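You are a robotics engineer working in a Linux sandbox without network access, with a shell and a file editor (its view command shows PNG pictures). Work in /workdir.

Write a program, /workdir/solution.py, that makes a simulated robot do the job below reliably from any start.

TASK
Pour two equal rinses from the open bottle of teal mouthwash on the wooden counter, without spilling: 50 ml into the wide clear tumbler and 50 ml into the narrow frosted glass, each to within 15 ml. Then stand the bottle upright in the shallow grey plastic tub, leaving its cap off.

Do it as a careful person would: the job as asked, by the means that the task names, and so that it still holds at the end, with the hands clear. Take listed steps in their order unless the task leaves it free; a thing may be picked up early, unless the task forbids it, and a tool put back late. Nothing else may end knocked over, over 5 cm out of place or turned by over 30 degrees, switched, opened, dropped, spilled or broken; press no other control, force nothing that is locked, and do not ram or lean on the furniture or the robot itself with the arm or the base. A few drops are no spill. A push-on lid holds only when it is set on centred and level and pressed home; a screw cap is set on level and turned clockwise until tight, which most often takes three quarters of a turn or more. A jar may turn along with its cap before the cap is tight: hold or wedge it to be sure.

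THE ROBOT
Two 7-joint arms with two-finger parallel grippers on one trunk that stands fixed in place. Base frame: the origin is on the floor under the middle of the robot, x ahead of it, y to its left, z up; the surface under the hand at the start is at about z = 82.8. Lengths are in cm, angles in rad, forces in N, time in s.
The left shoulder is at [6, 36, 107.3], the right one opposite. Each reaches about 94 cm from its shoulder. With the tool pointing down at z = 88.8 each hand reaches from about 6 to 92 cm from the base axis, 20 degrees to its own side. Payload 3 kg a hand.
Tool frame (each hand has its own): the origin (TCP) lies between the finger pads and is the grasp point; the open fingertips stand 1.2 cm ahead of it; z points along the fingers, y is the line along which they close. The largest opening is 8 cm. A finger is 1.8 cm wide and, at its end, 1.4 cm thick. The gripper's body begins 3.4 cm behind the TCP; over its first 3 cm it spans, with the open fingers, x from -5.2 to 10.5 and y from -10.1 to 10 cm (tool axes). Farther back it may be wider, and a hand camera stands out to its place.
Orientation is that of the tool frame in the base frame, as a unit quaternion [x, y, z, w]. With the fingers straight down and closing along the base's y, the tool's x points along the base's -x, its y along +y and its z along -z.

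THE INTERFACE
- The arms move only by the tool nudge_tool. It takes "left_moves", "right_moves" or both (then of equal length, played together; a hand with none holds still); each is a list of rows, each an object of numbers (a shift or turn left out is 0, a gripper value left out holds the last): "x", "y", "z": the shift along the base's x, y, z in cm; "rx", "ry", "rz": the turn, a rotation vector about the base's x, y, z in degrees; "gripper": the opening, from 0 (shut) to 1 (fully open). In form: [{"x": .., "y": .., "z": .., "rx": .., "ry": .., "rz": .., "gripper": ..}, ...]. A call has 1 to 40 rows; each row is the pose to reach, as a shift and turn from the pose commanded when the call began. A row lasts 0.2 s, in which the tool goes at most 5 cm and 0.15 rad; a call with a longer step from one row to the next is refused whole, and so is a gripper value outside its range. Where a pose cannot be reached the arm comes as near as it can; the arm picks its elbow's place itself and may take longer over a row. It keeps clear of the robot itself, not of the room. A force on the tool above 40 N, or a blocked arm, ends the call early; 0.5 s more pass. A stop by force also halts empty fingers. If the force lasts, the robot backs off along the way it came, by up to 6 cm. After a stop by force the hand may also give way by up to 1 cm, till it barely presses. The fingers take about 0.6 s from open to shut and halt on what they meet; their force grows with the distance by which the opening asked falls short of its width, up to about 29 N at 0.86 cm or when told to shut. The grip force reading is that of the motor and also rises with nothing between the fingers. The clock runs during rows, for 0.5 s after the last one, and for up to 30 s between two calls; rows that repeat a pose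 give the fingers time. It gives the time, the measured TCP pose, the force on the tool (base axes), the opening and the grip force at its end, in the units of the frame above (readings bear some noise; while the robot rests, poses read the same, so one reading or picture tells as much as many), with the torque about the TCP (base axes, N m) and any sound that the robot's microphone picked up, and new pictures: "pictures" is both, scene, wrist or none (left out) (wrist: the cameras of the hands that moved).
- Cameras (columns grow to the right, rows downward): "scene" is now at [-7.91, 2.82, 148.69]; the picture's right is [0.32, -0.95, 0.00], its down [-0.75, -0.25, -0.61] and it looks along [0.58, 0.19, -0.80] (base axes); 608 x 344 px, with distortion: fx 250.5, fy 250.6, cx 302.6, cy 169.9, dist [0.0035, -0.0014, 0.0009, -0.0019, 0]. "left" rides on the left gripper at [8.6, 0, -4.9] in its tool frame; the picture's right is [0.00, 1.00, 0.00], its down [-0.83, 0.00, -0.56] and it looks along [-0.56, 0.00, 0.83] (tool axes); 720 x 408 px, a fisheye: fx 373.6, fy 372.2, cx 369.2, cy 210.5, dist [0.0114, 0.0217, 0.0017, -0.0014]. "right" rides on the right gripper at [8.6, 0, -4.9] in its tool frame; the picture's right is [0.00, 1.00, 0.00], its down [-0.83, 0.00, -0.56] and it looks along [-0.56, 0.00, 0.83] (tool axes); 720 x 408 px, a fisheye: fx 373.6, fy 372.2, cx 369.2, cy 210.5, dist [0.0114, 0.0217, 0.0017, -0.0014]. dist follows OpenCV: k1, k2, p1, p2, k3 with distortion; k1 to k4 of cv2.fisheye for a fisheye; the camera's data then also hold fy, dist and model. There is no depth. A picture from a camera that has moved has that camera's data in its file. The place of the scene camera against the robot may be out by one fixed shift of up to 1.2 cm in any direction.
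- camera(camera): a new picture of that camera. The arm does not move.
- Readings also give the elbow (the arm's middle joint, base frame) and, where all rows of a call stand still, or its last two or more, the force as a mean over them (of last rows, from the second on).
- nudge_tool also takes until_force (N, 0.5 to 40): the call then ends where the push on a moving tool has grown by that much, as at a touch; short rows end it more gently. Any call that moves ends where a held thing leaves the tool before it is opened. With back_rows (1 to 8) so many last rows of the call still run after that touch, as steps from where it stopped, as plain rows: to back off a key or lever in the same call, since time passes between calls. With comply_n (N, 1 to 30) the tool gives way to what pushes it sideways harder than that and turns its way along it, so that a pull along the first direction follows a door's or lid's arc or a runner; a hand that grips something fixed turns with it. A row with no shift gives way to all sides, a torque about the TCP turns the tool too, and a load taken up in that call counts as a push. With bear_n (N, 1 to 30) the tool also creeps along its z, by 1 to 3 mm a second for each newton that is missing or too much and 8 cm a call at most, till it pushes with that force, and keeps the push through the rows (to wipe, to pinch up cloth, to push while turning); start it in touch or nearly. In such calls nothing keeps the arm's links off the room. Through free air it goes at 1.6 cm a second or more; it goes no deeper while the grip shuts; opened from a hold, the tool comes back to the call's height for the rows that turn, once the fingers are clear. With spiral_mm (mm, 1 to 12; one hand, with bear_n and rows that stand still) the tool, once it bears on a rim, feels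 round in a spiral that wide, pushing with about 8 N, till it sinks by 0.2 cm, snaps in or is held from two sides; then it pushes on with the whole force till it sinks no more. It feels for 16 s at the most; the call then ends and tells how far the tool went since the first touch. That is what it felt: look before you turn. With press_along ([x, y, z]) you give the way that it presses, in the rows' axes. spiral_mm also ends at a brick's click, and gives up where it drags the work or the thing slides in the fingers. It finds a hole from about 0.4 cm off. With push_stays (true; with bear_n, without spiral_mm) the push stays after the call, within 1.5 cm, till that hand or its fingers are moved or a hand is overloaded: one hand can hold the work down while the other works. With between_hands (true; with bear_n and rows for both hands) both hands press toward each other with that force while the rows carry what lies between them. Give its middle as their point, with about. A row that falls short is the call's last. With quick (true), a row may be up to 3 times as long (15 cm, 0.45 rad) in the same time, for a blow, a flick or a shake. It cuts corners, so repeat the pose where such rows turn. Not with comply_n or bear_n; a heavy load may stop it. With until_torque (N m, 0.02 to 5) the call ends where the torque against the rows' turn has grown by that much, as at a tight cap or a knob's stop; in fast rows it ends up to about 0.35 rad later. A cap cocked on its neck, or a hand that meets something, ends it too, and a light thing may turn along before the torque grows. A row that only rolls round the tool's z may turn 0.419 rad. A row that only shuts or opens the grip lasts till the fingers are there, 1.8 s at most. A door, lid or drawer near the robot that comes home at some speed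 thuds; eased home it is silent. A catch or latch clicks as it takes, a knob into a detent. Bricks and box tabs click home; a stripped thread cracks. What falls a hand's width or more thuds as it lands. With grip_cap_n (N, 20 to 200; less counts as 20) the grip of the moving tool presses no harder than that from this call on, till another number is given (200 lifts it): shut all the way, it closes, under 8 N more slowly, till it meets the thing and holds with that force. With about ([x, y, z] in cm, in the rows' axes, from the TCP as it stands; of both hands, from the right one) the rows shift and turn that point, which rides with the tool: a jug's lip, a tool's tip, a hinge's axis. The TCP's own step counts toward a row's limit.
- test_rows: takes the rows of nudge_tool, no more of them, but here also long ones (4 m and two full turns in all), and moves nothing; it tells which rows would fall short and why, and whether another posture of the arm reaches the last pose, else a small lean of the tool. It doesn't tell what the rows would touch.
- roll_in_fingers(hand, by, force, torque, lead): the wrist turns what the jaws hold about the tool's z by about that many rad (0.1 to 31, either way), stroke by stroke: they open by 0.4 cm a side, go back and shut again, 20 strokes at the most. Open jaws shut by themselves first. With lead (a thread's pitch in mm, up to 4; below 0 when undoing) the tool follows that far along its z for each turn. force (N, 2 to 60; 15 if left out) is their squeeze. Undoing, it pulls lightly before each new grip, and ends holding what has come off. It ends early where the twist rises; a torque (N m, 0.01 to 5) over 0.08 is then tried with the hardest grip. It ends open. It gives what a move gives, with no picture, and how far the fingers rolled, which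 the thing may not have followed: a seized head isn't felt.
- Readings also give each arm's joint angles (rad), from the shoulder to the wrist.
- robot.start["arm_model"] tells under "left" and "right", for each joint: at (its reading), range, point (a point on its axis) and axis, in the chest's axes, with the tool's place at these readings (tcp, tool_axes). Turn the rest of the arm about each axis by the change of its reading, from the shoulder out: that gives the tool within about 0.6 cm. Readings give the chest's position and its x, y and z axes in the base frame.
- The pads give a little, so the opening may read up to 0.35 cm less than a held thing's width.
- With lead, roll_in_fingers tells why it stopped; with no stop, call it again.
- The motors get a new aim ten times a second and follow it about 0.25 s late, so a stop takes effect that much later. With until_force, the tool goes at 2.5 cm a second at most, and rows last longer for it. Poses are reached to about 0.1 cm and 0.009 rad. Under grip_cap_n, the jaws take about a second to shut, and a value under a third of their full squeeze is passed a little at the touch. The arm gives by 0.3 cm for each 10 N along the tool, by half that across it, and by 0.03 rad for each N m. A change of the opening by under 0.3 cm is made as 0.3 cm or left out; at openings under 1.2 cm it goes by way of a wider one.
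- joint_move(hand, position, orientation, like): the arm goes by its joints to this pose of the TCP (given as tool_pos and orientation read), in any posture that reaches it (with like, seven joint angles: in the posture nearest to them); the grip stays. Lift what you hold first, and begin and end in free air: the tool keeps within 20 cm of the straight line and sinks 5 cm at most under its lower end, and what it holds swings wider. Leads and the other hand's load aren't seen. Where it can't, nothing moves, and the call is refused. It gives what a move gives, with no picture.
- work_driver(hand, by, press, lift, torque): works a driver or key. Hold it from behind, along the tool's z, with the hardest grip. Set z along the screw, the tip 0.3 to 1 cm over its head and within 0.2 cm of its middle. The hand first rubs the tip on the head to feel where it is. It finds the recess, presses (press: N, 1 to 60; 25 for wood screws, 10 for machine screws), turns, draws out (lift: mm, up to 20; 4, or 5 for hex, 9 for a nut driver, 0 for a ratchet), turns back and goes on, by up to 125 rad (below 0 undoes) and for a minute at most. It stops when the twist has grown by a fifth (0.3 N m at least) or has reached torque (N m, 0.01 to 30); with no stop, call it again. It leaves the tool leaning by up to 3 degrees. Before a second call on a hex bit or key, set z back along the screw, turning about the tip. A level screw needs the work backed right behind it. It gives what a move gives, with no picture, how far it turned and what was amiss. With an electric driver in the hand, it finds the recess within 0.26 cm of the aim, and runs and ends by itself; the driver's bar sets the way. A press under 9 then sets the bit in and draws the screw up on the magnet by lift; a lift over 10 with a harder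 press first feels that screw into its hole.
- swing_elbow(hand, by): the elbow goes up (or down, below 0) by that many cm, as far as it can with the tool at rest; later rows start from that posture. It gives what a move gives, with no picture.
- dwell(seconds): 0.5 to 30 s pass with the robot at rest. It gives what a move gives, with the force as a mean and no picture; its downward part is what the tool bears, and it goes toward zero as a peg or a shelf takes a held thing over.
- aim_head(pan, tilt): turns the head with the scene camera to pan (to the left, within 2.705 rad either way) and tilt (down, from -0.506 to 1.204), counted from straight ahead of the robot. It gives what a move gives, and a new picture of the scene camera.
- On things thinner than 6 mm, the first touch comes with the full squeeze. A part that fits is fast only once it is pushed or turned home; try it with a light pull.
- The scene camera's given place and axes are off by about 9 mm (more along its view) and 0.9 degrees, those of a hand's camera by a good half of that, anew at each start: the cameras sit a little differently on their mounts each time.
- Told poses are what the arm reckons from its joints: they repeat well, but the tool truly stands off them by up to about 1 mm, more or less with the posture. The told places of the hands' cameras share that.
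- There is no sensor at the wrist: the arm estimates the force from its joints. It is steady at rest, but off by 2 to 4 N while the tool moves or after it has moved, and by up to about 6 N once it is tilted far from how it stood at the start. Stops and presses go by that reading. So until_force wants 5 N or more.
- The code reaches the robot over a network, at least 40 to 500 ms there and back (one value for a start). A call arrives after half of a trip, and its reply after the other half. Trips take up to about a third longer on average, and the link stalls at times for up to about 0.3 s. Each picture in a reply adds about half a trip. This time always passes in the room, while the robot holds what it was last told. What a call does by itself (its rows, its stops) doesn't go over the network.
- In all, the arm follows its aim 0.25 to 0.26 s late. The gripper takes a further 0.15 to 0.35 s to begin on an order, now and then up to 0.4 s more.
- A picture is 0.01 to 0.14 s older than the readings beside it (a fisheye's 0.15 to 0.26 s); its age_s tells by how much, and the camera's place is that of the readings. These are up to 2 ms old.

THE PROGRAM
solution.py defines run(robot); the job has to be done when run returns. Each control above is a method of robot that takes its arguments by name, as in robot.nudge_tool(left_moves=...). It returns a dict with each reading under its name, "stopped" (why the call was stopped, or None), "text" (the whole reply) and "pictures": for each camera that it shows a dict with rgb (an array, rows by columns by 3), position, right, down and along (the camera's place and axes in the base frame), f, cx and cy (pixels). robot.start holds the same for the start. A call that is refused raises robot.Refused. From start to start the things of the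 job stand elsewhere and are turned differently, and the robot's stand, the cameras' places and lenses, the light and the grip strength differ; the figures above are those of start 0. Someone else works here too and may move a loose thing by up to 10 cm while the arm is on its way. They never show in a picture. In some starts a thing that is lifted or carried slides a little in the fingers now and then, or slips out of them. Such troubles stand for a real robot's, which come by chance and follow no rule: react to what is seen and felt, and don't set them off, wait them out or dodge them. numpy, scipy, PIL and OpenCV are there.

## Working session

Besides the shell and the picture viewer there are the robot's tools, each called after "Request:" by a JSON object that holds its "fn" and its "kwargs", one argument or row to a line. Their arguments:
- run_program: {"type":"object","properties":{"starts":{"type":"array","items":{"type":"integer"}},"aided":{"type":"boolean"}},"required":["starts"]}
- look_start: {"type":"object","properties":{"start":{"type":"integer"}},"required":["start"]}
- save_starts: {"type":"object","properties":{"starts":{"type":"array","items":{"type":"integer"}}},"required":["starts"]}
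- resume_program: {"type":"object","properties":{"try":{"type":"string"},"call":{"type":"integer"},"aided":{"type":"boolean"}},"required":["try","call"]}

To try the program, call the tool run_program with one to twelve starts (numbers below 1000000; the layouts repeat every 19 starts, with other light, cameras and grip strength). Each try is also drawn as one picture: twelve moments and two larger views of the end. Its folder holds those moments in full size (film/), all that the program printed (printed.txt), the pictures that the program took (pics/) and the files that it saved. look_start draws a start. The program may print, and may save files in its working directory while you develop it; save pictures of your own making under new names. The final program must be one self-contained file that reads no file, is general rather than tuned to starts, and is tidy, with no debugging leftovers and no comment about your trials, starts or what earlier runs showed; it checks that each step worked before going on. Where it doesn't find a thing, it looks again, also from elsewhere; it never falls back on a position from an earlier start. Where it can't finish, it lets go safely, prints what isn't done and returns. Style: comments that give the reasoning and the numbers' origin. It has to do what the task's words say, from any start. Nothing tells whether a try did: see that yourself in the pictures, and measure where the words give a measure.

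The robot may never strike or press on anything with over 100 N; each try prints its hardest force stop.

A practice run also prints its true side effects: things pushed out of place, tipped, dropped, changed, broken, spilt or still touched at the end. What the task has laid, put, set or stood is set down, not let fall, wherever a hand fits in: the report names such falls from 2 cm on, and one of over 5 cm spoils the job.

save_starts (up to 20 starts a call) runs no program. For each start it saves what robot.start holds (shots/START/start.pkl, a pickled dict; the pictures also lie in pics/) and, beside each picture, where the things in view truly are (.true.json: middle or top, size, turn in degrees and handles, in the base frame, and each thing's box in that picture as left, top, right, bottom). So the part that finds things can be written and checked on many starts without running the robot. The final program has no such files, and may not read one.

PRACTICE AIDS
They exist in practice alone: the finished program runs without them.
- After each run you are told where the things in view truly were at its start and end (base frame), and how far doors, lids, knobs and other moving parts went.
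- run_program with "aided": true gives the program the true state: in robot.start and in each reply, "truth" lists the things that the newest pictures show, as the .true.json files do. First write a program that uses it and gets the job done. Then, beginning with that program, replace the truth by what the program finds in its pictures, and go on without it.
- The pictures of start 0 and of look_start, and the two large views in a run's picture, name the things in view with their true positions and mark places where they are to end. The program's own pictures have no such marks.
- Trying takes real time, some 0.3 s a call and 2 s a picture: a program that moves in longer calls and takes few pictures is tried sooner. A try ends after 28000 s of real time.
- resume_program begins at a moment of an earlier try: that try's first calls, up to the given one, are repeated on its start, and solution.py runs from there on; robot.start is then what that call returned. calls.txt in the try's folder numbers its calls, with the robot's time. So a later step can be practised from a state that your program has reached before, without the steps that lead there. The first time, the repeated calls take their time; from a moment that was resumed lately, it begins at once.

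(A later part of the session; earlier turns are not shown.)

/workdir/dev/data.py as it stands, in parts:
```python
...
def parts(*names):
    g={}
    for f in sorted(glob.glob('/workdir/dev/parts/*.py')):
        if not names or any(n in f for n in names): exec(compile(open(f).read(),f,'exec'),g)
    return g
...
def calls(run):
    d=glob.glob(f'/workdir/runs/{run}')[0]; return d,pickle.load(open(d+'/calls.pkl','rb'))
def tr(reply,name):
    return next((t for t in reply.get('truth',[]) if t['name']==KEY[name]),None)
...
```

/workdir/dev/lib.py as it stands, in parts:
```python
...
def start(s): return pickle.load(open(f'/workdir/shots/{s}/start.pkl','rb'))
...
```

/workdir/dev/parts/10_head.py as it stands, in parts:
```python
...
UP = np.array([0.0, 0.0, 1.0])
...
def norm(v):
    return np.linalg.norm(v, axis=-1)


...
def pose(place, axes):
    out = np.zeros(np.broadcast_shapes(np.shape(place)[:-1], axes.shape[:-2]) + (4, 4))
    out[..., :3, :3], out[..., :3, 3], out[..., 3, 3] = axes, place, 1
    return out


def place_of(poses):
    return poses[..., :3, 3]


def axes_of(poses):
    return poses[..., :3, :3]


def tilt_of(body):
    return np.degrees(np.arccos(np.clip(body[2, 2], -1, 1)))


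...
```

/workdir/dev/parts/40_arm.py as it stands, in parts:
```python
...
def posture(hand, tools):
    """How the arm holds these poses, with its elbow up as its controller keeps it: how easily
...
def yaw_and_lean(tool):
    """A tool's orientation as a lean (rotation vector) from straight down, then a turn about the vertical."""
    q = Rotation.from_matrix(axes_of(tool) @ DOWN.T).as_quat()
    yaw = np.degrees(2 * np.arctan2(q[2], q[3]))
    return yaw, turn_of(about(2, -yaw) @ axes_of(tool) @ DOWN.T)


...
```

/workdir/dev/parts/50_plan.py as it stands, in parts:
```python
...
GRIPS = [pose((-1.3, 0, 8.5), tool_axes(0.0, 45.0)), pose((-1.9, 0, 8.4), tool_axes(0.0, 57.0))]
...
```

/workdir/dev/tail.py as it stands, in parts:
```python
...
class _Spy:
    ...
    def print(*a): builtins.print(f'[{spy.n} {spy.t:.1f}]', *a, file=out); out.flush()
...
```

Request:
{"fn": "run_program", "kwargs": {
  "starts": [41,31,32,14,34,35,36,37,21,23,40,48],
  "aided": true
}}

```text
start 41: the program ran to its end; ended at 358 s after 180 calls; force stops 0; side effects: none; picture: runs/012_start41/film.png
truly, at the start (base frame, cm): mouthwash bottle middle [68.5, -15.1, 90.1], turned -110.0 degrees; rinsing cup middle [62.3, 0.2, 87.4], turned 103.0 degrees; toothbrush glass middle [49.8, -8.0, 88.1], turned -30.0 degrees; drip tub middle [90.1, -13.3, 84.2], turned 89.0 degrees
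truly, at the end (base frame, cm): mouthwash bottle middle [90.2, -13.3, 90.5], turned 172.0 degrees; rinsing cup middle [62.3, 0.2, 87.4], turned 103.0 degrees; toothbrush glass middle [49.8, -8.0, 88.1], turned -30.0 degrees; drip tub middle [90.1, -13.3, 84.2], turned 89.0 degrees
truly, parts that move: soap dispenser pump slides from 0 (shut) to 14 (open) mm: -0 at the start, -0 to -0 on the way, -0 at the end; ultraviolet box start button slides from 0 (shut) to 3 (open) mm: -0 at the start, -0 to -0 on the way, -0 at the end; ultraviolet box lid turns from 0 (shut) to 100 (open) degrees: -0 at the start, -0 to -0 on the way, -0 at the end; top vanity drawer slides from 0 (shut) to 350 (open) mm: 0 at the start, 0 to 0 on the way, 0 at the end
todo [] {'tumbler': 50, 'glass': 55} filled 194 t 357.3

start 31: the program ran to its end; ended at 292 s after 207 calls; force stops 0; side effects: none; picture: runs/012_start31/film.png
truly, at the start (base frame, cm): mouthwash bottle middle [55.8, -8.9, 90.1], turned 79.0 degrees; rinsing cup middle [57.9, 5.9, 87.4], turned -75.0 degrees; toothbrush glass middle [63.0, 16.8, 88.1], turned -100.0 degrees; drip tub middle [78.5, -10.7, 84.2], turned -48.0 degrees; soap dispenser pump middle [93.8, 22.0, 98.8], slid to -0.0 (shut 0.0, open 1.4)
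truly, at the end (base frame, cm): mouthwash bottle middle [78.3, -10.5, 90.5], turned 53.0 degrees; rinsing cup middle [57.9, 5.9, 87.4], turned -75.0 degrees; toothbrush glass middle [63.0, 16.8, 88.1], turned -100.0 degrees; drip tub middle [78.5, -10.7, 84.2], turned -48.0 degrees
truly, parts that move: soap dispenser pump slides from 0 (shut) to 14 (open) mm: -0 at the start, -0 to -0 on the way, -0 at the end; ultraviolet box start button slides from 0 (shut) to 3 (open) mm: -0 at the start, -0 to -0 on the way, -0 at the end; top vanity drawer slides from 0 (shut) to 350 (open) mm: 0 at the start, 0 to 0 on the way, 0 at the end; ultraviolet box lid turns from 0 (shut) to 100 (open) degrees: -0 at the start, -0 to -0 on the way, -0 at the end; middle vanity drawer slides from 0 (shut) to 350 (open) mm: 0 at the start, 0 to 0 on the way, 0 at the end; top right bench drawer slides from 0 (shut) to 380 (open) mm: 0 at the start, 0 to 0 on the way, 0 at the end
todo [] {'tumbler': 54, 'glass': 51} filled 195 t 292.1

start 32: the program ran to its end; ended at 203 s after 120 calls; force stops 0; side effects: none; picture: runs/012_start32/film.png
truly, at the start (base frame, cm): mouthwash bottle middle [51.2, -16.7, 90.1], turned -1.0 degrees; rinsing cup middle [59.0, 12.2, 87.4], turned 89.0 degrees; toothbrush glass middle [59.8, 3.2, 88.1], turned 5.0 degrees; drip tub middle [72.6, -14.9, 84.2], turned -133.0 degrees; soap dispenser pump middle [83.8, 27.0, 98.8], slid to -0.0 (shut 0.0, open 1.4); cleaning sponge middle [75.0, 24.0, 84.3]; ultraviolet box start button middle [71.3, 39.0, 86.1], slid to -0.0 (shut 0.0, open 0.3); soap dispenser middle [85.0, 27.0, 89.5], turned -90.0 degrees; ultraviolet box lid middle [78.4, 47.0, 88.5], turned to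 -0.0 degrees (shut 0.0, open 100.0)
truly, at the end (base frame, cm): mouthwash bottle middle [72.8, -15.0, 90.5], turned 138.0 degrees; rinsing cup middle [59.0, 12.2, 87.4], turned 89.0 degrees; toothbrush glass middle [59.8, 3.2, 88.1], turned 5.0 degrees; drip tub middle [72.6, -14.9, 84.2], turned -133.0 degrees
truly, parts that move: soap dispenser pump slides from 0 (shut) to 14 (open) mm: -0 at the start, -0 to -0 on the way, -0 at the end; ultraviolet box start button slides from 0 (shut) to 3 (open) mm: -0 at the start, -0 to -0 on the way, -0 at the end; ultraviolet box lid turns from 0 (shut) to 100 (open) degrees: -0 at the start, -0 to -0 on the way, -0 at the end; top vanity drawer slides from 0 (shut) to 350 (open) mm: 0 at the start, 0 to 0 on the way, 0 at the end; battery tester test button slides from 0 (shut) to 3 (open) mm: -0 at the start, -0 to -0 on the way, -0 at the end
todo [] {'tumbler': 51, 'glass': 45} filled 191 t 202.8

start 14: the program ran to its end; ended at 198 s after 125 calls; force stops 0; side effects: none; picture: runs/012_start14/film.png
truly, at the start (base frame, cm): mouthwash bottle middle [53.4, -18.7, 90.1], turned 98.0 degrees; rinsing cup middle [52.6, 16.2, 87.4], turned -122.0 degrees; toothbrush glass middle [79.2, -2.2, 88.1], turned 139.0 degrees; drip tub middle [80.0, -24.6, 84.2], turned -112.0 degrees
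truly, at the end (base frame, cm): mouthwash bottle middle [80.2, -24.4, 90.5], turned 153.0 degrees; rinsing cup middle [52.6, 16.2, 87.4], turned -122.0 degrees; toothbrush glass middle [79.2, -2.2, 88.1], turned 139.0 degrees; drip tub middle [80.0, -24.6, 84.2], turned -112.0 degrees
truly, parts that move: soap dispenser pump slides from 0 (shut) to 14 (open) mm: -0 at the start, -0 to -0 on the way, -0 at the end; ultraviolet box start button slides from 0 (shut) to 3 (open) mm: -0 at the start, -0 to -0 on the way, -0 at the end; ultraviolet box lid turns from 0 (shut) to 100 (open) degrees: -0 at the start, -0 to -0 on the way, -0 at the end; top vanity drawer slides from 0 (shut) to 350 (open) mm: 0 at the start, 0 to 0 on the way, 0 at the end; top right bench drawer slides from 0 (shut) to 380 (open) mm: 0 at the start, 0 to 0 on the way, 0 at the end; battery charger power switch turns from 0 (shut) to 12 (open) degrees: -0 at the start, -0 to -0 on the way, -0 at the end; basin tap lever turns from 0 (shut) to 26 (open) degrees: -0 at the start, -0 to -0 on the way, -0 at the end; middle vanity drawer slides from 0 (shut) to 350 (open) mm: 0 at the start, 0 to 0 on the way, 0 at the end
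todo [] {'tumbler': 51, 'glass': 44} filled 196 t 197.8

start 34: the program ran to its end; ended at 206 s after 124 calls; force stops 0; side effects: none; picture: runs/012_start34/film.png
truly, at the start (base frame, cm): mouthwash bottle middle [53.6, -29.4, 90.1], turned -179.0 degrees; rinsing cup middle [51.2, 4.0, 87.4], turned -50.0 degrees; toothbrush glass middle [61.1, 17.7, 88.1], turned -129.0 degrees; drip tub middle [75.0, -0.1, 84.2], turned 71.0 degrees; ultraviolet box start button middle [76.3, 29.0, 86.1], slid to -0.0 (shut 0.0, open 0.3); soap dispenser pump middle [88.8, 17.0, 98.8], slid to -0.0 (shut 0.0, open 1.4); ultraviolet box lid middle [83.4, 37.0, 88.5], turned to -0.0 degrees (shut 0.0, open 100.0); cleaning sponge middle [80.0, 14.0, 84.3]; ultraviolet box middle [81.6, 37.0, 85.3], turned -90.0 degrees; soap dispenser middle [90.0, 17.0, 89.5], turned -90.0 degrees
truly, at the end (base frame, cm): mouthwash bottle middle [75.0, -0.1, 90.5], turned -18.0 degrees; rinsing cup middle [51.2, 4.0, 87.4], turned -50.0 degrees; toothbrush glass middle [61.1, 17.7, 88.1], turned -129.0 degrees; drip tub middle [75.0, -0.1, 84.2], turned 71.0 degrees
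truly, parts that move: ultraviolet box start button slides from 0 (shut) to 3 (open) mm: -0 at the start, -0 to -0 on the way, -0 at the end; soap dispenser pump slides from 0 (shut) to 14 (open) mm: -0 at the start, -0 to -0 on the way, -0 at the end; ultraviolet box lid turns from 0 (shut) to 100 (open) degrees: -0 at the start, -0 to -0 on the way, -0 at the end; top vanity drawer slides from 0 (shut) to 350 (open) mm: 0 at the start, 0 to 0 on the way, 0 at the end; battery tester test button slides from 0 (shut) to 3 (open) mm: -0 at the start, -0 to -0 on the way, -0 at the end; top right bench drawer slides from 0 (shut) to 380 (open) mm: 0 at the start, 0 to 0 on the way, 0 at the end; middle vanity drawer slides from 0 (shut) to 350 (open) mm: 0 at the start, 0 to 0 on the way, 0 at the end; battery charger power switch turns from 0 (shut) to 12 (open) degrees: -0 at the start, -0 to -0 on the way, -0 at the end
todo [] {'tumbler': 43, 'glass': 52} filled 192 t 205.5

start 35: the program ran to its end; ended at 229 s after 152 calls; force stops 0; side effects: none; picture: runs/012_start35/film.png
truly, at the start (base frame, cm): mouthwash bottle middle [58.6, -23.3, 90.1], turned -125.0 degrees; rinsing cup middle [51.7, 16.6, 87.4], turned 83.0 degrees; toothbrush glass middle [62.9, 8.0, 88.1], turned 157.0 degrees; drip tub middle [75.3, -0.2, 84.2], turned 12.0 degrees; soap dispenser pump middle [83.8, 27.0, 98.8], slid to -0.0 (shut 0.0, open 1.4); cleaning sponge middle [75.0, 24.0, 84.3]
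truly, at the end (base frame, cm): mouthwash bottle middle [75.6, -0.1, 90.5], turned -78.0 degrees; rinsing cup middle [51.7, 16.6, 87.4], turned 83.0 degrees; toothbrush glass middle [62.9, 8.0, 88.1], turned 157.0 degrees; drip tub middle [75.3, -0.2, 84.2], turned 12.0 degrees
truly, parts that move: soap dispenser pump slides from 0 (shut) to 14 (open) mm: -0 at the start, -0 to -0 on the way, -0 at the end; basin tap lever turns from 0 (shut) to 26 (open) degrees: -0 at the start, -0 to -0 on the way, -0 at the end; ultraviolet box start button slides from 0 (shut) to 3 (open) mm: -0 at the start, -0 to -0 on the way, -0 at the end; top vanity drawer slides from 0 (shut) to 350 (open) mm: 0 at the start, 0 to 0 on the way, 0 at the end; middle vanity drawer slides from 0 (shut) to 350 (open) mm: 0 at the start, 0 to 0 on the way, 0 at the end; ultraviolet box lid turns from 0 (shut) to 100 (open) degrees: -0 at the start, -0 to -0 on the way, -0 at the end; top right bench drawer slides from 0 (shut) to 380 (open) mm: 0 at the start, 0 to 0 on the way, 0 at the end; battery tester test button slides from 0 (shut) to 3 (open) mm: -0 at the start, -0 to -0 on the way, -0 at the end
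todo [] {'tumbler': 50, 'glass': 50} filled 197 t 229.4

start 36: the program ran to its end; ended at 402 s after 258 calls; force stops 0; side effects: mouthwash is still touched; picture: runs/012_start36/film.png
truly, at the start (base frame, cm): mouthwash bottle middle [67.9, -3.4, 90.1], turned -120.0 degrees; rinsing cup middle [56.8, -0.3, 87.4], turned 54.0 degrees; toothbrush glass middle [58.0, -13.0, 88.1], turned 57.0 degrees; drip tub middle [82.7, 3.0, 84.2], turned 94.0 degrees
truly, at the end (base frame, cm): mouthwash bottle middle [84.5, -10.8, 103.1], turned 10.0 degrees; rinsing cup middle [56.8, -0.3, 87.4], turned 54.0 degrees; toothbrush glass middle [58.0, -13.0, 88.1], turned 57.0 degrees; drip tub middle [82.7, 3.0, 84.2], turned 94.0 degrees; soap bar middle [97.0, -5.0, 84.1], turned -70.0 degrees; mouthwash bottle cap middle [97.0, -27.0, 83.8], turned -90.0 degrees; basin plug middle [95.0, 7.0, 84.1], turned -90.0 degrees; soap dispenser pump middle [93.8, 17.0, 98.8], slid to -0.0 (shut 0.0, open 1.4); cleaning sponge middle [85.0, 14.0, 84.3]; soap dispenser middle [95.0, 17.0, 89.5], turned -90.0 degrees; top vanity drawer middle [73.6, -7.0, 68.2], slid to 0.0 (shut 0.0, open 35.0); ultraviolet box start button middle [81.3, 29.0, 86.1], slid to -0.0 (shut 0.0, open 0.3)
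truly, parts that move: soap dispenser pump slides from 0 (shut) to 14 (open) mm: -0 at the start, -0 to -0 on the way, -0 at the end; ultraviolet box start button slides from 0 (shut) to 3 (open) mm: -0 at the start, -0 to -0 on the way, -0 at the end; ultraviolet box lid turns from 0 (shut) to 100 (open) degrees: -0 at the start, -0 to -0 on the way, -0 at the end; top vanity drawer slides from 0 (shut) to 350 (open) mm: 0 at the start, 0 to 0 on the way, 0 at the end; middle vanity drawer slides from 0 (shut) to 350 (open) mm: 0 at the start, 0 to 0 on the way, 0 at the end; basin tap lever turns from 0 (shut) to 26 (open) degrees: -0 at the start, -0 to -0 on the way, -0 at the end
todo ['tub'] {'tumbler': 55, 'glass': 46} filled 192 t 384.3

start 37: the program ran to its end; ended at 198 s after 126 calls; force stops 0; side effects: none; picture: runs/012_start37/film.png
truly, at the start (base frame, cm): mouthwash bottle middle [49.1, -35.2, 90.1], turned 83.0 degrees; rinsing cup middle [66.1, -5.3, 87.4], turned 5.0 degrees; toothbrush glass middle [53.1, -7.0, 88.1], turned -52.0 degrees; drip tub middle [79.5, -20.1, 84.2], turned 13.0 degrees; soap dispenser pump middle [88.8, 17.0, 98.8], slid to -0.0 (shut 0.0, open 1.4); cleaning sponge middle [80.0, 14.0, 84.3]; ultraviolet box start button middle [76.3, 29.0, 86.1], slid to -0.0 (shut 0.0, open 0.3); soap dispenser middle [90.0, 17.0, 89.5], turned -90.0 degrees
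truly, at the end (base frame, cm): mouthwash bottle middle [79.8, -20.0, 90.5], turned 111.0 degrees; rinsing cup middle [66.1, -5.3, 87.4], turned 5.0 degrees; toothbrush glass middle [53.1, -7.0, 88.1], turned -52.0 degrees; drip tub middle [79.5, -20.1, 84.2], turned 13.0 degrees
truly, parts that move: soap dispenser pump slides from 0 (shut) to 14 (open) mm: -0 at the start, -0 to -0 on the way, -0 at the end; ultraviolet box start button slides from 0 (shut) to 3 (open) mm: -0 at the start, -0 to -0 on the way, -0 at the end; ultraviolet box lid turns from 0 (shut) to 100 (open) degrees: -0 at the start, -0 to -0 on the way, -0 at the end; top vanity drawer slides from 0 (shut) to 350 (open) mm: 0 at the start, 0 to 0 on the way, 0 at the end; battery tester test button slides from 0 (shut) to 3 (open) mm: -0 at the start, -0 to -0 on the way, -0 at the end
todo [] {'tumbler': 48, 'glass': 49} filled 194 t 197.5

start 21: the program ran to its end; ended at 328 s after 168 calls; force stops 0; side effects: none; picture: runs/012_start21/film.png
truly, at the start (base frame, cm): mouthwash bottle middle [79.9, -16.7, 90.1], turned 21.0 degrees; rinsing cup middle [55.3, 25.6, 87.4], turned 172.0 degrees; toothbrush glass middle [76.4, 22.5, 88.1], turned -135.0 degrees; drip tub middle [71.0, 11.9, 84.2], turned -77.0 degrees; ultraviolet box start button middle [81.3, 39.0, 86.1], slid to -0.0 (shut 0.0, open 0.3); soap dispenser pump middle [93.8, 27.0, 98.8], slid to -0.0 (shut 0.0, open 1.4)
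truly, at the end (base frame, cm): mouthwash bottle middle [70.9, 12.0, 90.5], turned -161.0 degrees; rinsing cup middle [55.3, 25.6, 87.4], turned 172.0 degrees; toothbrush glass middle [76.4, 22.5, 88.1], turned -135.0 degrees; drip tub middle [71.0, 11.9, 84.2], turned -77.0 degrees
truly, parts that move: ultraviolet box start button slides from 0 (shut) to 3 (open) mm: -0 at the start, -0 to -0 on the way, -0 at the end; soap dispenser pump slides from 0 (shut) to 14 (open) mm: -0 at the start, -0 to -0 on the way, -0 at the end; basin tap lever turns from 0 (shut) to 26 (open) degrees: -0 at the start, -0 to -0 on the way, -0 at the end; top vanity drawer slides from 0 (shut) to 350 (open) mm: 0 at the start, 0 to 0 on the way, 0 at the end; ultraviolet box lid turns from 0 (shut) to 100 (open) degrees: -0 at the start, -0 to -0 on the way, -0 at the end; top right bench drawer slides from 0 (shut) to 380 (open) mm: 0 at the start, 0 to 0 on the way, 0 at the end; battery tester test button slides from 0 (shut) to 3 (open) mm: -0 at the start, -0 to -0 on the way, -0 at the end
todo [] {'tumbler': 48, 'glass': 44} filled 184 t 327.4

start 23: the program ran to its end; ended at 198 s after 130 calls; force stops 0; side effects: none; picture: runs/012_start23/film.png
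truly, at the start (base frame, cm): mouthwash bottle middle [59.2, -0.6, 90.1], turned -110.0 degrees; rinsing cup middle [75.9, 0.6, 87.4], turned -21.0 degrees; toothbrush glass middle [44.5, 2.9, 88.1], turned -83.0 degrees; drip tub middle [69.1, -18.7, 84.2], turned -172.0 degrees; soap dispenser pump middle [83.8, 17.0, 98.8], slid to -0.0 (shut 0.0, open 1.4); ultraviolet box start button middle [71.3, 29.0, 86.1], slid to -0.0 (shut 0.0, open 0.3); cleaning sponge middle [75.0, 14.0, 84.3]; soap dispenser middle [85.0, 17.0, 89.5], turned -90.0 degrees; ultraviolet box lid middle [78.4, 37.0, 88.5], turned to -0.0 degrees (shut 0.0, open 100.0); ultraviolet box middle [76.6, 37.0, 85.3], turned -90.0 degrees
truly, at the end (base frame, cm): mouthwash bottle middle [69.4, -18.7, 90.5], turned 92.0 degrees; rinsing cup middle [75.9, 0.6, 87.4], turned -21.0 degrees; toothbrush glass middle [44.5, 2.9, 88.1], turned -83.0 degrees; drip tub middle [69.1, -18.7, 84.2], turned -172.0 degrees
truly, parts that move: soap dispenser pump slides from 0 (shut) to 14 (open) mm: -0 at the start, -0 to -0 on the way, -0 at the end; ultraviolet box start button slides from 0 (shut) to 3 (open) mm: -0 at the start, -0 to -0 on the way, -0 at the end; ultraviolet box lid turns from 0 (shut) to 100 (open) degrees: -0 at the start, -0 to -0 on the way, -0 at the end; top vanity drawer slides from 0 (shut) to 350 (open) mm: 0 at the start, 0 to 0 on the way, 0 at the end; middle vanity drawer slides from 0 (shut) to 350 (open) mm: 0 at the start, 0 to 0 on the way, 0 at the end
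todo [] {'tumbler': 53, 'glass': 47} filled 188 t 198.3

start 40: the program ran to its end; ended at 297 s after 148 calls; force stops 0; side effects: none; picture: runs/012_start40/film.png
truly, at the start (base frame, cm): mouthwash bottle middle [79.9, -16.7, 90.1], turned 21.0 degrees; rinsing cup middle [55.3, 25.6, 87.4], turned 172.0 degrees; toothbrush glass middle [76.4, 22.5, 88.1], turned -135.0 degrees; drip tub middle [71.0, 11.9, 84.2], turned -77.0 degrees; ultraviolet box start button middle [81.3, 39.0, 86.1], slid to -0.0 (shut 0.0, open 0.3); soap dispenser pump middle [93.8, 27.0, 98.8], slid to -0.0 (shut 0.0, open 1.4); cleaning sponge middle [85.0, 24.0, 84.3]
truly, at the end (base frame, cm): mouthwash bottle middle [71.1, 12.3, 90.5], turned -160.0 degrees; rinsing cup middle [55.3, 25.6, 87.4], turned 172.0 degrees; toothbrush glass middle [76.4, 22.5, 88.1], turned -135.0 degrees; drip tub middle [71.0, 11.9, 84.2], turned -77.0 degrees
truly, parts that move: ultraviolet box start button slides from 0 (shut) to 3 (open) mm: -0 at the start, -0 to -0 on the way, -0 at the end; soap dispenser pump slides from 0 (shut) to 14 (open) mm: -0 at the start, -0 to -0 on the way, -0 at the end; basin tap lever turns from 0 (shut) to 26 (open) degrees: -0 at the start, -0 to -0 on the way, -0 at the end; top vanity drawer slides from 0 (shut) to 350 (open) mm: 0 at the start, 0 to 0 on the way, 0 at the end; middle vanity drawer slides from 0 (shut) to 350 (open) mm: 0 at the start, 0 to 0 on the way, 0 at the end; ultraviolet box lid turns from 0 (shut) to 100 (open) degrees: -0 at the start, -0 to -0 on the way, -0 at the end; top right bench drawer slides from 0 (shut) to 380 (open) mm: 0 at the start, 0 to 0 on the way, 0 at the end; battery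 tester test button slides from 0 (shut) to 3 (open) mm: -0 at the start, -0 to -0 on the way, -0 at the end
todo [] {'tumbler': 48, 'glass': 48} filled 189 t 296.9

start 48: the program ran to its end; ended at 218 s after 150 calls; force stops 0; side effects: none; picture: runs/012_start48/film.png
truly, at the start (base frame, cm): mouthwash bottle middle [57.7, -6.4, 90.1], turned 153.0 degrees; rinsing cup middle [63.9, 14.0, 87.4], turned 128.0 degrees; toothbrush glass middle [75.5, 12.0, 88.1], turned 115.0 degrees; drip tub middle [76.3, -16.0, 84.2], turned 160.0 degrees; soap dispenser pump middle [93.8, 27.0, 98.8], slid to -0.0 (shut 0.0, open 1.4); ultraviolet box start button middle [81.3, 39.0, 86.1], slid to -0.0 (shut 0.0, open 0.3); cleaning sponge middle [85.0, 24.0, 84.3]; ultraviolet box lid middle [88.4, 47.0, 88.5], turned to -0.0 degrees (shut 0.0, open 100.0); ultraviolet box middle [86.6, 47.0, 85.3], turned -90.0 degrees
truly, at the end (base frame, cm): mouthwash bottle middle [76.0, -15.9, 90.5], turned -112.0 degrees; rinsing cup middle [63.9, 14.0, 87.4], turned 128.0 degrees; toothbrush glass middle [75.5, 12.0, 88.1], turned 115.0 degrees; drip tub middle [76.3, -16.0, 84.2], turned 160.0 degrees
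truly, parts that move: soap dispenser pump slides from 0 (shut) to 14 (open) mm: -0 at the start, -0 to -0 on the way, -0 at the end; ultraviolet box start button slides from 0 (shut) to 3 (open) mm: -0 at the start, -0 to -0 on the way, -0 at the end; ultraviolet box lid turns from 0 (shut) to 100 (open) degrees: -0 at the start, -0 to -0 on the way, -0 at the end; top vanity drawer slides from 0 (shut) to 350 (open) mm: 0 at the start, 0 to 0 on the way, 0 at the end; middle vanity drawer slides from 0 (shut) to 350 (open) mm: 0 at the start, 0 to 0 on the way, 0 at the end; basin tap lever turns from 0 (shut) to 26 (open) degrees: -0 at the start, -0 to -0 on the way, -0 at the end; top right bench drawer slides from 0 (shut) to 380 (open) mm: 0 at the start, 0 to 0 on the way, 0 at the end; battery charger power switch turns from 0 (shut) to 12 (open) degrees: -0 at the start, -0 to -0 on the way, -0 at the end
todo [] {'tumbler': 53, 'glass': 43} filled 211 t 217.7
```

```bash
cd /workdir/runs; sed -n '/advance tub/,$p' 012_start36/log.txt | cut -c1-150 | head -70; grep -c . 012_*/log.txt | tr '\n' ' '; echo; grep -H "Setback\|unseen" 012_*/log.txt | grep -v start36 | cut -c1-130
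```

```text
[216 373.2] advance tub ['glass', 'tub'] slid 0.12 [ 0.12 -0.07  0.02  0.25]
[221 384.3] locate tub [-0.06 -0.02  0.  ] 0.89
[222 384.3]    TEST (row 1: joint 4 at its end (1 is at the shoulder); short by 1.5 cm and 0.0 rad; another posture of the arm reaches the last pose)
[223 384.3]    TEST (row 1: joint 4 at its end (1 is at the shoulder); short by 1.5 cm and 0.0 rad; another posture of the arm reaches the last pose)
[224 384.3]    TEST (row 1: joint 4 at its end (1 is at the shoulder); short by 1.3 cm and 0.017 rad; another posture of the arm reaches the last pose
[225 384.3]    TEST (row 1: joint 4 at its end (1 is at the shoulder); short by 1.3 cm and 0.017 rad; another posture of the arm reaches the last pose
[226 384.3]    TEST (row 1: joint 4 at its end (1 is at the shoulder); short by 1.8 cm and 0.017 rad; another posture of the arm reaches the last pose
[227 384.3]    TEST (row 1: joint 4 at its end (1 is at the shoulder); short by 1.8 cm and 0.017 rad; another posture of the arm reaches the last pose
[228 384.3]    TEST (row 1: joint 4 at its end (1 is at the shoulder); short by 2.0 cm and 0.017 rad; another posture of the arm reaches the last pose
[229 384.3]    TEST (row 1: joint 4 at its end (1 is at the shoulder); short by 2.0 cm and 0.017 rad; another posture of the arm reaches the last pose
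[230 384.3]    TEST (row 1: joint 4 at its end (1 is at the shoulder); short by 2.2 cm and 0.035 rad; another posture of the arm reaches the last pose
[231 384.3]    TEST (row 1: joint 4 at its end (1 is at the shoulder); short by 2.2 cm and 0.035 rad; another posture of the arm reaches the last pose
[232 384.3]    TEST (row 1: joint 4 at its end (1 is at the shoulder); short by 1.8 cm and 0.017 rad; another posture of the arm reaches the last pose
[233 384.3]    TEST (row 1: joint 4 at its end (1 is at the shoulder); short by 1.8 cm and 0.017 rad; another posture of the arm reaches the last pose
[234 384.3] advance tub [] slid 0.89 [ 1.15 -0.14 -0.23  4.  ]
[235 384.3]    TEST (row 1: joint 4 at its end (1 is at the shoulder); short by 2.9 cm and 0.035 rad; another posture of the arm reaches the last pose
[236 384.3]    TEST (row 1: joint 4 at its end (1 is at the shoulder); short by 2.9 cm and 0.035 rad; another posture of the arm reaches the last pose
[237 384.3]    TEST (row 1: joint 4 at its end (1 is at the shoulder); short by 1.9 cm and 0.035 rad; another posture of the arm reaches the last pose
[238 384.3]    TEST (row 1: joint 4 at its end (1 is at the shoulder); short by 1.9 cm and 0.035 rad; another posture of the arm reaches the last pose
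[239 384.3]    TEST (row 1: joint 4 at its end (1 is at the shoulder); short by 2.2 cm and 0.017 rad; another posture of the arm reaches the last pose
[240 384.3]    TEST (row 1: joint 4 at its end (1 is at the shoulder); short by 2.2 cm and 0.017 rad; another posture of the arm reaches the last pose
[241 384.3]    TEST (row 1: joint 4 at its end (1 is at the shoulder); short by 1.5 cm and 0.035 rad; another posture of the arm reaches the last pose
[242 384.3]    TEST (row 1: joint 4 at its end (1 is at the shoulder); short by 1.5 cm and 0.035 rad; another posture of the arm reaches the last pose
[243 384.3]    TEST (row 1: joint 4 at its end (1 is at the shoulder); short by 2.7 cm and 0.035 rad; another posture of the arm reaches the last pose
[244 384.3]    TEST (row 1: joint 4 at its end (1 is at the shoulder); short by 2.7 cm and 0.035 rad; another posture of the arm reaches the last pose
[245 384.3]    TEST (row 1: joint 4 at its end (1 is at the shoulder); short by 2.9 cm and 0.035 rad; another posture of the arm reaches the last pose
[246 384.3]    TEST (row 1: joint 4 at its end (1 is at the shoulder); short by 2.9 cm and 0.035 rad; another posture of the arm reaches the last pose
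[246 384.3] Setback: no place was reached to stand the bottle.
[246 384.3] Stopped: the tub no longer stands where it was, and was not found near there.
[247 384.3]    TEST (row 1: joint 4 at its end (1 is at the shoulder); short by 2.9 cm and 0.035 rad; another posture of the arm reaches the last pose
[248 384.3]    TEST (row 1: joint 4 at its end (1 is at the shoulder); short by 2.9 cm and 0.035 rad; another posture of the arm reaches the last pose
[249 384.3]    TEST (row 1: joint 4 at its end (1 is at the shoulder); short by 0.5 cm and 0.0 rad; another posture of the arm reaches the last pose)
[250 384.3]    TEST (row 1: joint 4 at its end (1 is at the shoulder); short by 0.5 cm and 0.0 rad; another posture of the arm reaches the last pose)
[251 384.3]    TEST (row 1: joint 4 at its end (1 is at the shoulder); short by 1.0 cm and 0.017 rad; another posture of the arm reaches the last pose
[252 384.3]    TEST (row 1: joint 4 at its end (1 is at the shoulder); short by 1.0 cm and 0.017 rad; another posture of the arm reaches the last pose
[253 384.3]    TEST (row 1: joint 4 at its end (1 is at the shoulder); short by 1.9 cm and 0.035 rad; another posture of the arm reaches the last pose
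[254 384.3]    TEST (row 1: joint 4 at its end (1 is at the shoulder); short by 1.9 cm and 0.035 rad; another posture of the arm reaches the last pose
[255 384.3]    TEST (row 1: joint 4 at its end (1 is at the shoulder); short by 1.5 cm and 0.035 rad; another posture of the arm reaches the last pose
[256 384.3]    TEST (row 1: joint 4 at its end (1 is at the shoulder); short by 1.5 cm and 0.035 rad; another posture of the arm reaches the last pose
[257 384.3]    TEST (row 1: joint 4 at its end (1 is at the shoulder); short by 2.2 cm and 0.017 rad; another posture of the arm reaches the last pose
[258 384.3]    TEST (row 1: joint 4 at its end (1 is at the shoulder); short by 2.2 cm and 0.017 rad; another posture of the arm reaches the last pose
[258 384.3] Stopped: no place was reached to stand the bottle.
[258 384.3] Not done: the bottle is not in the tub.
012_start14/log.txt:43 012_start21/log.txt:52 012_start23/log.txt:47 012_start31/log.txt:77 012_start32/log.txt:40 012_start34/log.txt:42 012_start35/log.txt:55 012_start36/log.txt:120 012_start37/log.txt:44 012_start40/log.txt:47 012_start41/log.txt:65 012_start48/log.txt:51 
012_start41/log.txt:[72 154.0] collar unseen 0.17
012_start41/log.txt:[74 157.8] collar unseen 0.17
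012_start41/log.txt:[79 166.6] collar unseen 0.17
012_start41/log.txt:[81 169.3] collar unseen 0.13
012_start41/log.txt:[83 172.5] collar unseen 0.15
012_start41/log.txt:[85 176.9] collar unseen 0.14
012_start41/log.txt:[88 181.8] Setback: the bottle is not where it was.
```

```bash
cd /workdir/runs; sed -n '1,/advance tub/p' 012_start36/log.txt | grep -v "onset\|STOP" | cut -c1-125 | awk '/TEST/{n++; if(n>2) next} !/TEST/{n=0} {print}' | head -50; echo; grep -v "onset\|STOP" 012_start41/log.txt | cut -c1-125 | head -32; cd ../dev; python - <<'E'
from data import *
d,L=calls('012_start36')
for n,k,kw,r,st,who in L:
    if n in(214,215,218,219,220): print(n,k,kw,who[:4],*(r.get(h+x) for h in('right',) for x in('_tool_pos','_joint angles','_elbow')), r.get('text','')[:80] if k=='test_rows' else '')
print(L[221][4]['hold']['hand'],L[221][4]['hold']['style'])
import pickle
m=pickle.load(open('/workdir/shots/0/start.pkl','rb'))['arm_model']['right']
print([j['range'] for j in (m['joints'] if 'joints' in m else m)])
E
```

```text
[23 60.5] locate bottle [0.18 0.19 0.  ] 0.98
[26 65.2] gripped left 0 ['tumbler', 'glass', 'tub'] 4.13 [-0.04  0.08 -0.07  0.  ] 0.64
[27 68.0] Setback: the bottle is not in the fingers any more.
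[49 111.8] locate bottle [-0.32 -0.2   0.  ] 0.96
[52 116.5] gripped left 0 ['tumbler', 'glass', 'tub'] 4.37 [-0.02  0.14 -0.04  0.  ] 0.65
[53 119.3] Setback: the bottle is not in the fingers any more.
[60 131.3]    TEST (row 12: joint 1 at its end (1 is at the shoulder); short by 1.0 cm and 0.122 rad; another posture of the 
[61 131.3]    TEST (row 12: joint 1 at its end (1 is at the shoulder); short by 1.0 cm and 0.122 rad; another posture of the 
[95 167.4] locate bottle [0.25 0.2  0.  ] 0.98
[98 172.2] gripped left 0 ['tumbler', 'glass', 'tub'] 4.1 [-0.02  0.11 -0.02  0.  ] 0.62
[100 175.3] advance tumbler ['tumbler', 'glass', 'tub'] slid 0.46 [ 0.57 -0.07 -0.28  2.5 ]
[103 184.1] locate tumbler [0.09 0.   0.  ] 0.78
[106 188.0] locate tumbler [ 0.01 -0.02  0.  ] 0.80
[122 213.3] The tumbler holds 55 ml.
[124 216.0] advance glass ['tumbler', 'glass', 'tub'] slid 0.86 [ 0.64 -0.06 -0.36 -1.75]
[133 228.5] set down False [0.12 0.09 0.71] [ 0.61 -0.04 -0.34 -1.75]
[135 231.6] set down True [ 0.06  0.   -0.04] [ 0.68 -0.04 -0.34 -1.75]
[138 236.1] locate bottle [ 0.01 -0.07  0.  ] 0.97
[141 239.9] locate bottle [-0.    0.01  0.  ] 0.98
[144 244.8] gripped left 0 ['glass', 'tub'] 4.13 [-0.1   0.11 -0.08  0.  ] 0.62
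[146 247.6] advance glass ['glass', 'tub'] slid 0.05 [ 0.   -0.02  0.05  0.  ]
[150 259.9] locate glass [-0.23 -0.22  0.  ] 0.78
[151 259.9] advance glass ['glass', 'tub'] slid 0.96 [ 0.9  -0.18 -0.21 -0.25]
[158 269.9] set down False [-0.02  0.    0.74] [ 1.06 -0.22 -0.35  0.5 ]
[160 273.0] set down True [ 0.02 -0.04 -0.  ] [ 1.04 -0.21 -0.4   0.5 ]
[163 277.5] locate bottle [-0.07  0.15  0.  ] 0.96
[166 281.3] locate bottle [-0.03 -0.02  0.  ] 0.98
[169 285.9] gripped left 0 ['glass', 'tub'] 4.08 [-0.02 -0.13 -0.08  0.  ] 0.56
[170 288.8] Setback: the bottle is not in the fingers any more.
[190 327.3] locate bottle [-0.32  0.01  0.  ] 0.98
[193 332.0] gripped left 0 ['glass', 'tub'] 4.24 [ 0.05  0.02 -0.02  0.  ] 0.63
[195 334.8] advance glass ['glass', 'tub'] slid 0.18 [ 0.13 -0.1   0.06 -0.25]
[198 341.6] locate glass [-0.04 -0.03  0.  ] 0.88
[201 348.2] locate glass [-0.03  0.01  0.  ] 0.83
[214 369.9] The glass holds 46 ml.
[216 373.2] advance tub ['glass', 'tub'] slid 0.12 [ 0.12 -0.07  0.02  0.25]

[23 63.5] locate bottle [-0.06 -0.04  0.  ] 0.97
[26 68.3] gripped right 0 ['tumbler', 'glass', 'tub'] 4.15 [-0.   -0.15  0.14  0.  ] 0.49
[28 71.3] advance tumbler ['tumbler', 'glass', 'tub'] slid 0.45 [-0.08  0.03 -0.44 -0.5 ]
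[29 71.3]    TEST (row 6: joint 7 at its end (1 is at the shoulder); short by 1.6 cm and 0.122 rad; another posture of the ar
[30 71.3]    TEST (row 6: joint 7 at its end (1 is at the shoulder); short by 1.6 cm and 0.122 rad; another posture of the ar
[34 87.0] locate tumbler [-0.19 -0.09  0.  ] 0.98
[37 93.6] locate tumbler [0.01 0.02 0.  ] 0.98
[50 115.0] The tumbler holds 50 ml.
[52 118.0] advance glass ['tumbler', 'glass', 'tub'] slid 0.53 [-0.25  0.   -0.46 -3.5 ]
[57 131.7] locate glass [-0.05 -0.13  0.  ] 0.81
[60 136.4] locate glass [-0.04 -0.01  0.  ] 0.80
[71 154.0] The glass holds 37 ml.
[72 154.0] collar unseen 0.17
[74 157.8] collar unseen 0.17
[74 157.8] advance glass ['tumbler', 'glass', 'tub'] slid 2.85 [ 1.31e+00  1.00e-02 -1.66e+00 -1.20e+01]
[79 166.6] collar unseen 0.17
[81 169.3] collar unseen 0.13
[83 172.5] collar unseen 0.15
[83 172.5] set down False [0.06 0.03 0.75] [ 1.31e+00  1.00e-02 -1.66e+00 -1.20e+01]
[85 176.9] collar unseen 0.14
[85 176.9] set down True [-0.03  0.03 -1.24] [ 1.31e+00  1.00e-02 -1.66e+00 -1.20e+01]
[88 181.8] locate bottle [-2.36  0.03  0.  ] 0.36
[88 181.8] Setback: the bottle is not where it was.
[108 230.8] locate bottle [-0.09 -0.1   0.  ] 0.95
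[111 235.8] gripped right 0 ['glass', 'tub'] 4.15 [ 0.02 -0.15  0.11  0.  ] 0.52
[113 238.8] advance glass ['glass', 'tub'] slid 0.04 [-0.05  0.03  0.01 -0.5 ]
[116 247.2] locate glass [-0.04 -0.03  0.  ] 0.82
[119 252.0] locate glass [0.02 0.04 0.  ] 0.80
[131 270.9] The glass holds 55 ml.
[133 274.1] advance tub ['glass', 'tub'] slid 0.09 [-0.14  0.02 -0.04 -2.25]
[136 278.8]    TEST (row 13: the arm is stretched; short by 0.7 cm and 0.0 rad; no clear posture reaches the last pose from h
[137 278.8]    TEST (row 14: the arm is stretched; short by 0.7 cm and 0.0 rad; no clear posture reaches the last pose from h
214 camera {'camera': 'right'} ['look', 'dose', 'fill', 'pour'] None None None 
215 nudge_tool {'left_moves': 8} ['nudge', 'follow', 'fill', 'pour'] [71.01, -36.23, 106.15] [0.253, 0.552, -0.501, 1.363, 0.581, 1.616, -2.388] [29.0, -34.11, 130.39] 
218 nudge_tool {'right_moves': 17} ['nudge', 'follow', 'travel', 'park'] [38.0, -51.98, 119.96] [-0.023, -0.684, -0.325, 2.34, -0.201, 1.457, -0.253] [-8.01, -38.29, 136.7] 
219 test_rows {'left_moves': 23} ['reaches', 'travel', 'put_in_tub', 'advance'] None None None every row is in reach
220 nudge_tool {'left_moves': 10} ['nudge', 'follow', 'travel', 'put_in_tub'] [38.05, -52.0, 119.93] [-0.023, -0.684, -0.325, 2.339, -0.201, 1.457, -0.255] [-7.89, -38.29, 136.71] 
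left 0Traceback (most recent call last):
  File "<stdin>", line 8, in <module>
TypeError: string indices must be integers, not 'str'
```

```bash
cd /workdir/dev; python - <<'E'
from data import *
G=parts(); globals().update(G)
d,L=calls('012_start36')
for n,k,kw,r,st,who in L:
    if n in(215,220):
        h='left'; print(n,*(r.get(h+x) for x in('_tool_pos','_joint angles','_elbow'))); t=pose(r[h+'_tool_pos'],Rotation.from_quat(r[h+'_orientation']).as_matrix()); e,q7,b=posture(h,t); print(' model',e,q7,b[-1].round(1),'reach',norm(b[0,:3]-[6,36,107.3]),yaw_and_lean(t))
print(L[221][3]['text'])
import pickle
m=pickle.load(open('/workdir/shots/0/start.pkl','rb'))['arm_model']['left']; print([v['range'] for v in m.values() if isinstance(v,dict) and 'range' in v] or str(m)[:900])
d,L=calls('012_start41')
for n,k,kw,r,st,who in L:
    b=tr(r,'bottle')
    if 60<=n<=88 and b and st['hold']:
        tool=st['tools']['right'] if 'right_tool_pos' not in r else pose(r['right_tool_pos'],Rotation.from_quat(r['right_orientation']).as_matrix())
        B0=tool@np.linalg.inv(GRIPS[0]); print(n,k[:5],who[1:3],r.get('right_gripper_width'),((b['centre']-place_of(B0))@axes_of(B0)-7.3*UP).round(2),b['tilt'],round(tilt_of(B0)),(st['hold']['seen']-st['hold']['first']).round(2))
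E
grep "glass tilt" ../runs/012_start41/log.txt | head -9
```

```text
215 [52.17, -16.39, 105.01] [1.625, 0.672, -0.951, 1.496, 0.293, 1.159, -1.916] [11.39, 12.23, 129.01]
 model 0.9999999999915226 -1.5909672793837615 [ 19.2  19.  131.9   8. ] reach 62.71423801209065 (np.float64(29.95224839029816), array([-4.75780573e-03, -1.55878481e+01, -2.62927952e-15]))
220 [82.18, -11.15, 104.44] [0.747, 1.26, -0.463, 0.401, -0.175, 0.976, -2.19] [32.19, 16.7, 109.9]
 model -0.1917842745595948 -2.097046060648667 [ 32.   16.6 111.2   8. ] reach 71.95892137279797 (np.float64(9.815848618479526), array([-2.21218121e-01, -4.51872081e+01, -4.21266918e-16]))
left hand would fall short: row 1, 2, 3, 4, 5, 6, 7, 8, 9, 10, 11, 12, 13, 14 (row 1: joint 4 at its end (1 is at the shoulder); short by 1.5 cm and 0.0 rad; another posture of the arm reaches the last pose)
{'at': [0.09913, -0.42883, 0.12025, 2.02598, 0.05236, 1.54008, 0.21101], 'range': [[-2.86234, 2.86234], [-1.72788, 1.72788], [-2.86234, 2.86234], [0.10472, 3.03687], [-2.86234, 2.86234], [-0.57596, 3.12414], [-3.64774, 2.07694]], 'point': [[6.0, 36.0, 0.0], [6.0, 36.0, 0.0], [-7.08, 37.3, 28.74], [0.24, 35.58, 32.14], [37.95, 27.23, 39.27], [37.95, 27.23, 39.27], [46.57, 25.39, 28.58]], 'axis': [[0.0, 0.0, -1.0], [0.099, 0.9951, 0.0], [0.4138, -0.0412, -0.9094], [0.207, 0.9771, 0.0499], [-0.9782, 0.2057, 0.029], [0.2057, 0.9786, -0.0023], [-0.0012, 0.0026, 1.0]], 'slides': [False, False, False, False, False, False, False], 'tcp': [46.58, 25.36, 18.58], 'tool_axes': [[-1.0, -0.0038, -0.0011], [-0.0038, 1.0, -0.0026], [0.0012, -0.0026, -1.0]]}
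60 camer ['track', 'fill'] None [ 0.12 -0.04 -0.49] 30 33 [-0.16  0.05 -0.51 -3.5 ]
61 nudge ['follow', 'fill'] 4.15 [ 0.12  0.04 -0.51] 70 74 [-0.16  0.03 -0.52 -3.  ]
62 camer ['fill', 'pour'] None [ 0.12  0.04 -0.51] 70 74 [-0.16  0.03 -0.52 -3.  ]
63 camer ['track', 'fill'] None [ 0.12  0.04 -0.51] 70 74 [-0.16  0.03 -0.52 -3.  ]
64 nudge ['follow_in_view', 'dose'] 4.15 [ 0.1   0.03 -0.53] 80 84 [-0.23  0.04 -0.51 -4.25]
65 nudge ['follow_in_view', 'dose'] 4.15 [ 0.09  0.01 -0.48] 82 86 [-0.27  0.04 -0.48 -4.25]
66 nudge ['follow_in_view', 'dose'] 4.15 [ 0.14  0.01 -0.44] 84 88 [-0.25  0.03 -0.49 -4.  ]
67 nudge ['follow_in_view', 'dose'] 4.15 [ 0.05  0.02 -0.42] 86 90 [-0.27  0.01 -0.45 -3.75]
68 nudge ['follow_in_view', 'dose'] 4.15 [ 0.1   0.04 -0.46] 88 92 [-0.36  0.11 -0.93 -3.25]
69 nudge ['follow_in_view', 'dose'] 4.15 [ 0.06 -0.01 -0.54] 90 94 [-0.32  0.12 -0.93 -7.25]
70 nudge ['follow', 'dose'] 4.15 [ 0.11 -0.02 -0.48] 79 83 [ 1.31e+00  1.00e-02 -1.66e+00 -1.20e+01]
71 camer ['dose', 'fill'] None [ 0.11 -0.02 -0.48] 79 83 [ 1.31e+00  1.00e-02 -1.66e+00 -1.20e+01]
72 camer ['track', 'fill'] None [ 0.11 -0.02 -0.48] 79 83 [ 1.31e+00  1.00e-02 -1.66e+00 -1.20e+01]
73 nudge ['follow', 'fill'] 4.15 [ 0.11 -0.01 -0.52] 38 42 [ 1.31e+00  1.00e-02 -1.66e+00 -1.20e+01]
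74 camer ['track', 'advance'] None [ 0.14  0.08 -0.49] 38 42 [ 1.31e+00  1.00e-02 -1.66e+00 -1.20e+01]
75 test_ ['travel', 'park'] None [ 0.14  0.08 -0.49] 38 42 [ 1.31e+00  1.00e-02 -1.66e+00 -1.20e+01]
76 nudge ['follow', 'travel'] 4.15 [ 0.17  0.03 -0.42] 38 42 [ 1.31e+00  1.00e-02 -1.66e+00 -1.20e+01]
77 test_ ['travel', 'go_over'] None [ 0.17  0.03 -0.42] 38 42 [ 1.31e+00  1.00e-02 -1.66e+00 -1.20e+01]
78 nudge ['follow', 'travel'] 4.15 [ 0.18 -0.   -0.45] 8 12 [ 1.31e+00  1.00e-02 -1.66e+00 -1.20e+01]
79 camer ['track', 'set_down'] None [ 0.18 -0.1  -0.45] 8 12 [ 1.31e+00  1.00e-02 -1.66e+00 -1.20e+01]
80 nudge ['follow', 'move'] 4.15 [ 0.17  0.03 -0.42] 8 12 [ 1.31e+00  1.00e-02 -1.66e+00 -1.20e+01]
81 camer ['track', 'set_down'] None [ 0.17  0.03 -0.42] 8 12 [ 1.31e+00  1.00e-02 -1.66e+00 -1.20e+01]
82 nudge ['feel', 'set_down'] 4.15 [ 0.16 -0.02 -0.44] 8 12 [ 1.31e+00  1.00e-02 -1.66e+00 -1.20e+01]
83 camer ['track', 'set_down'] None [ 0.16 -0.02 -0.44] 8 12 [ 1.31e+00  1.00e-02 -1.66e+00 -1.20e+01]
84 nudge ['feel', 'set_down'] 4.15 [ 0.17 -0.02 -0.44] 8 12 [ 1.31e+00  1.00e-02 -1.66e+00 -1.20e+01]
85 camer ['track', 'set_down'] None [ 0.17 -0.02 -0.44] 8 12 [ 1.31e+00  1.00e-02 -1.66e+00 -1.20e+01]
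[64 142.6] glass tilt 79.9 (onset 82.9) level 0.0 flow 0.0 slid 0.61
[65 144.3] glass tilt 81.9 (onset 82.9) level 0.0 flow 0.0 slid 0.57
[66 146.0] glass tilt 84.1 (onset 82.9) level 0.0 flow 0.0 slid 0.57
[67 147.8] glass tilt 86.4 (onset 82.9) level 7.7 flow 2.2 slid 0.52
[68 149.5] glass tilt 89.0 (onset 82.9) level 13.3 flow 3.8 slid 1.01
[69 151.4] glass tilt 86.7 (onset 82.9) level 27.6 flow 5.6 slid 1.08
[123 258.3] glass tilt 85.1 (onset 88.1) level 36.6 flow 0.0 slid 0.11
[124 260.1] glass tilt 86.2 (onset 88.1) level 36.6 flow -0.0 slid 0.09
[125 261.8] glass tilt 87.7 (onset 88.1) level 36.6 flow -0.0 slid 0.05
```

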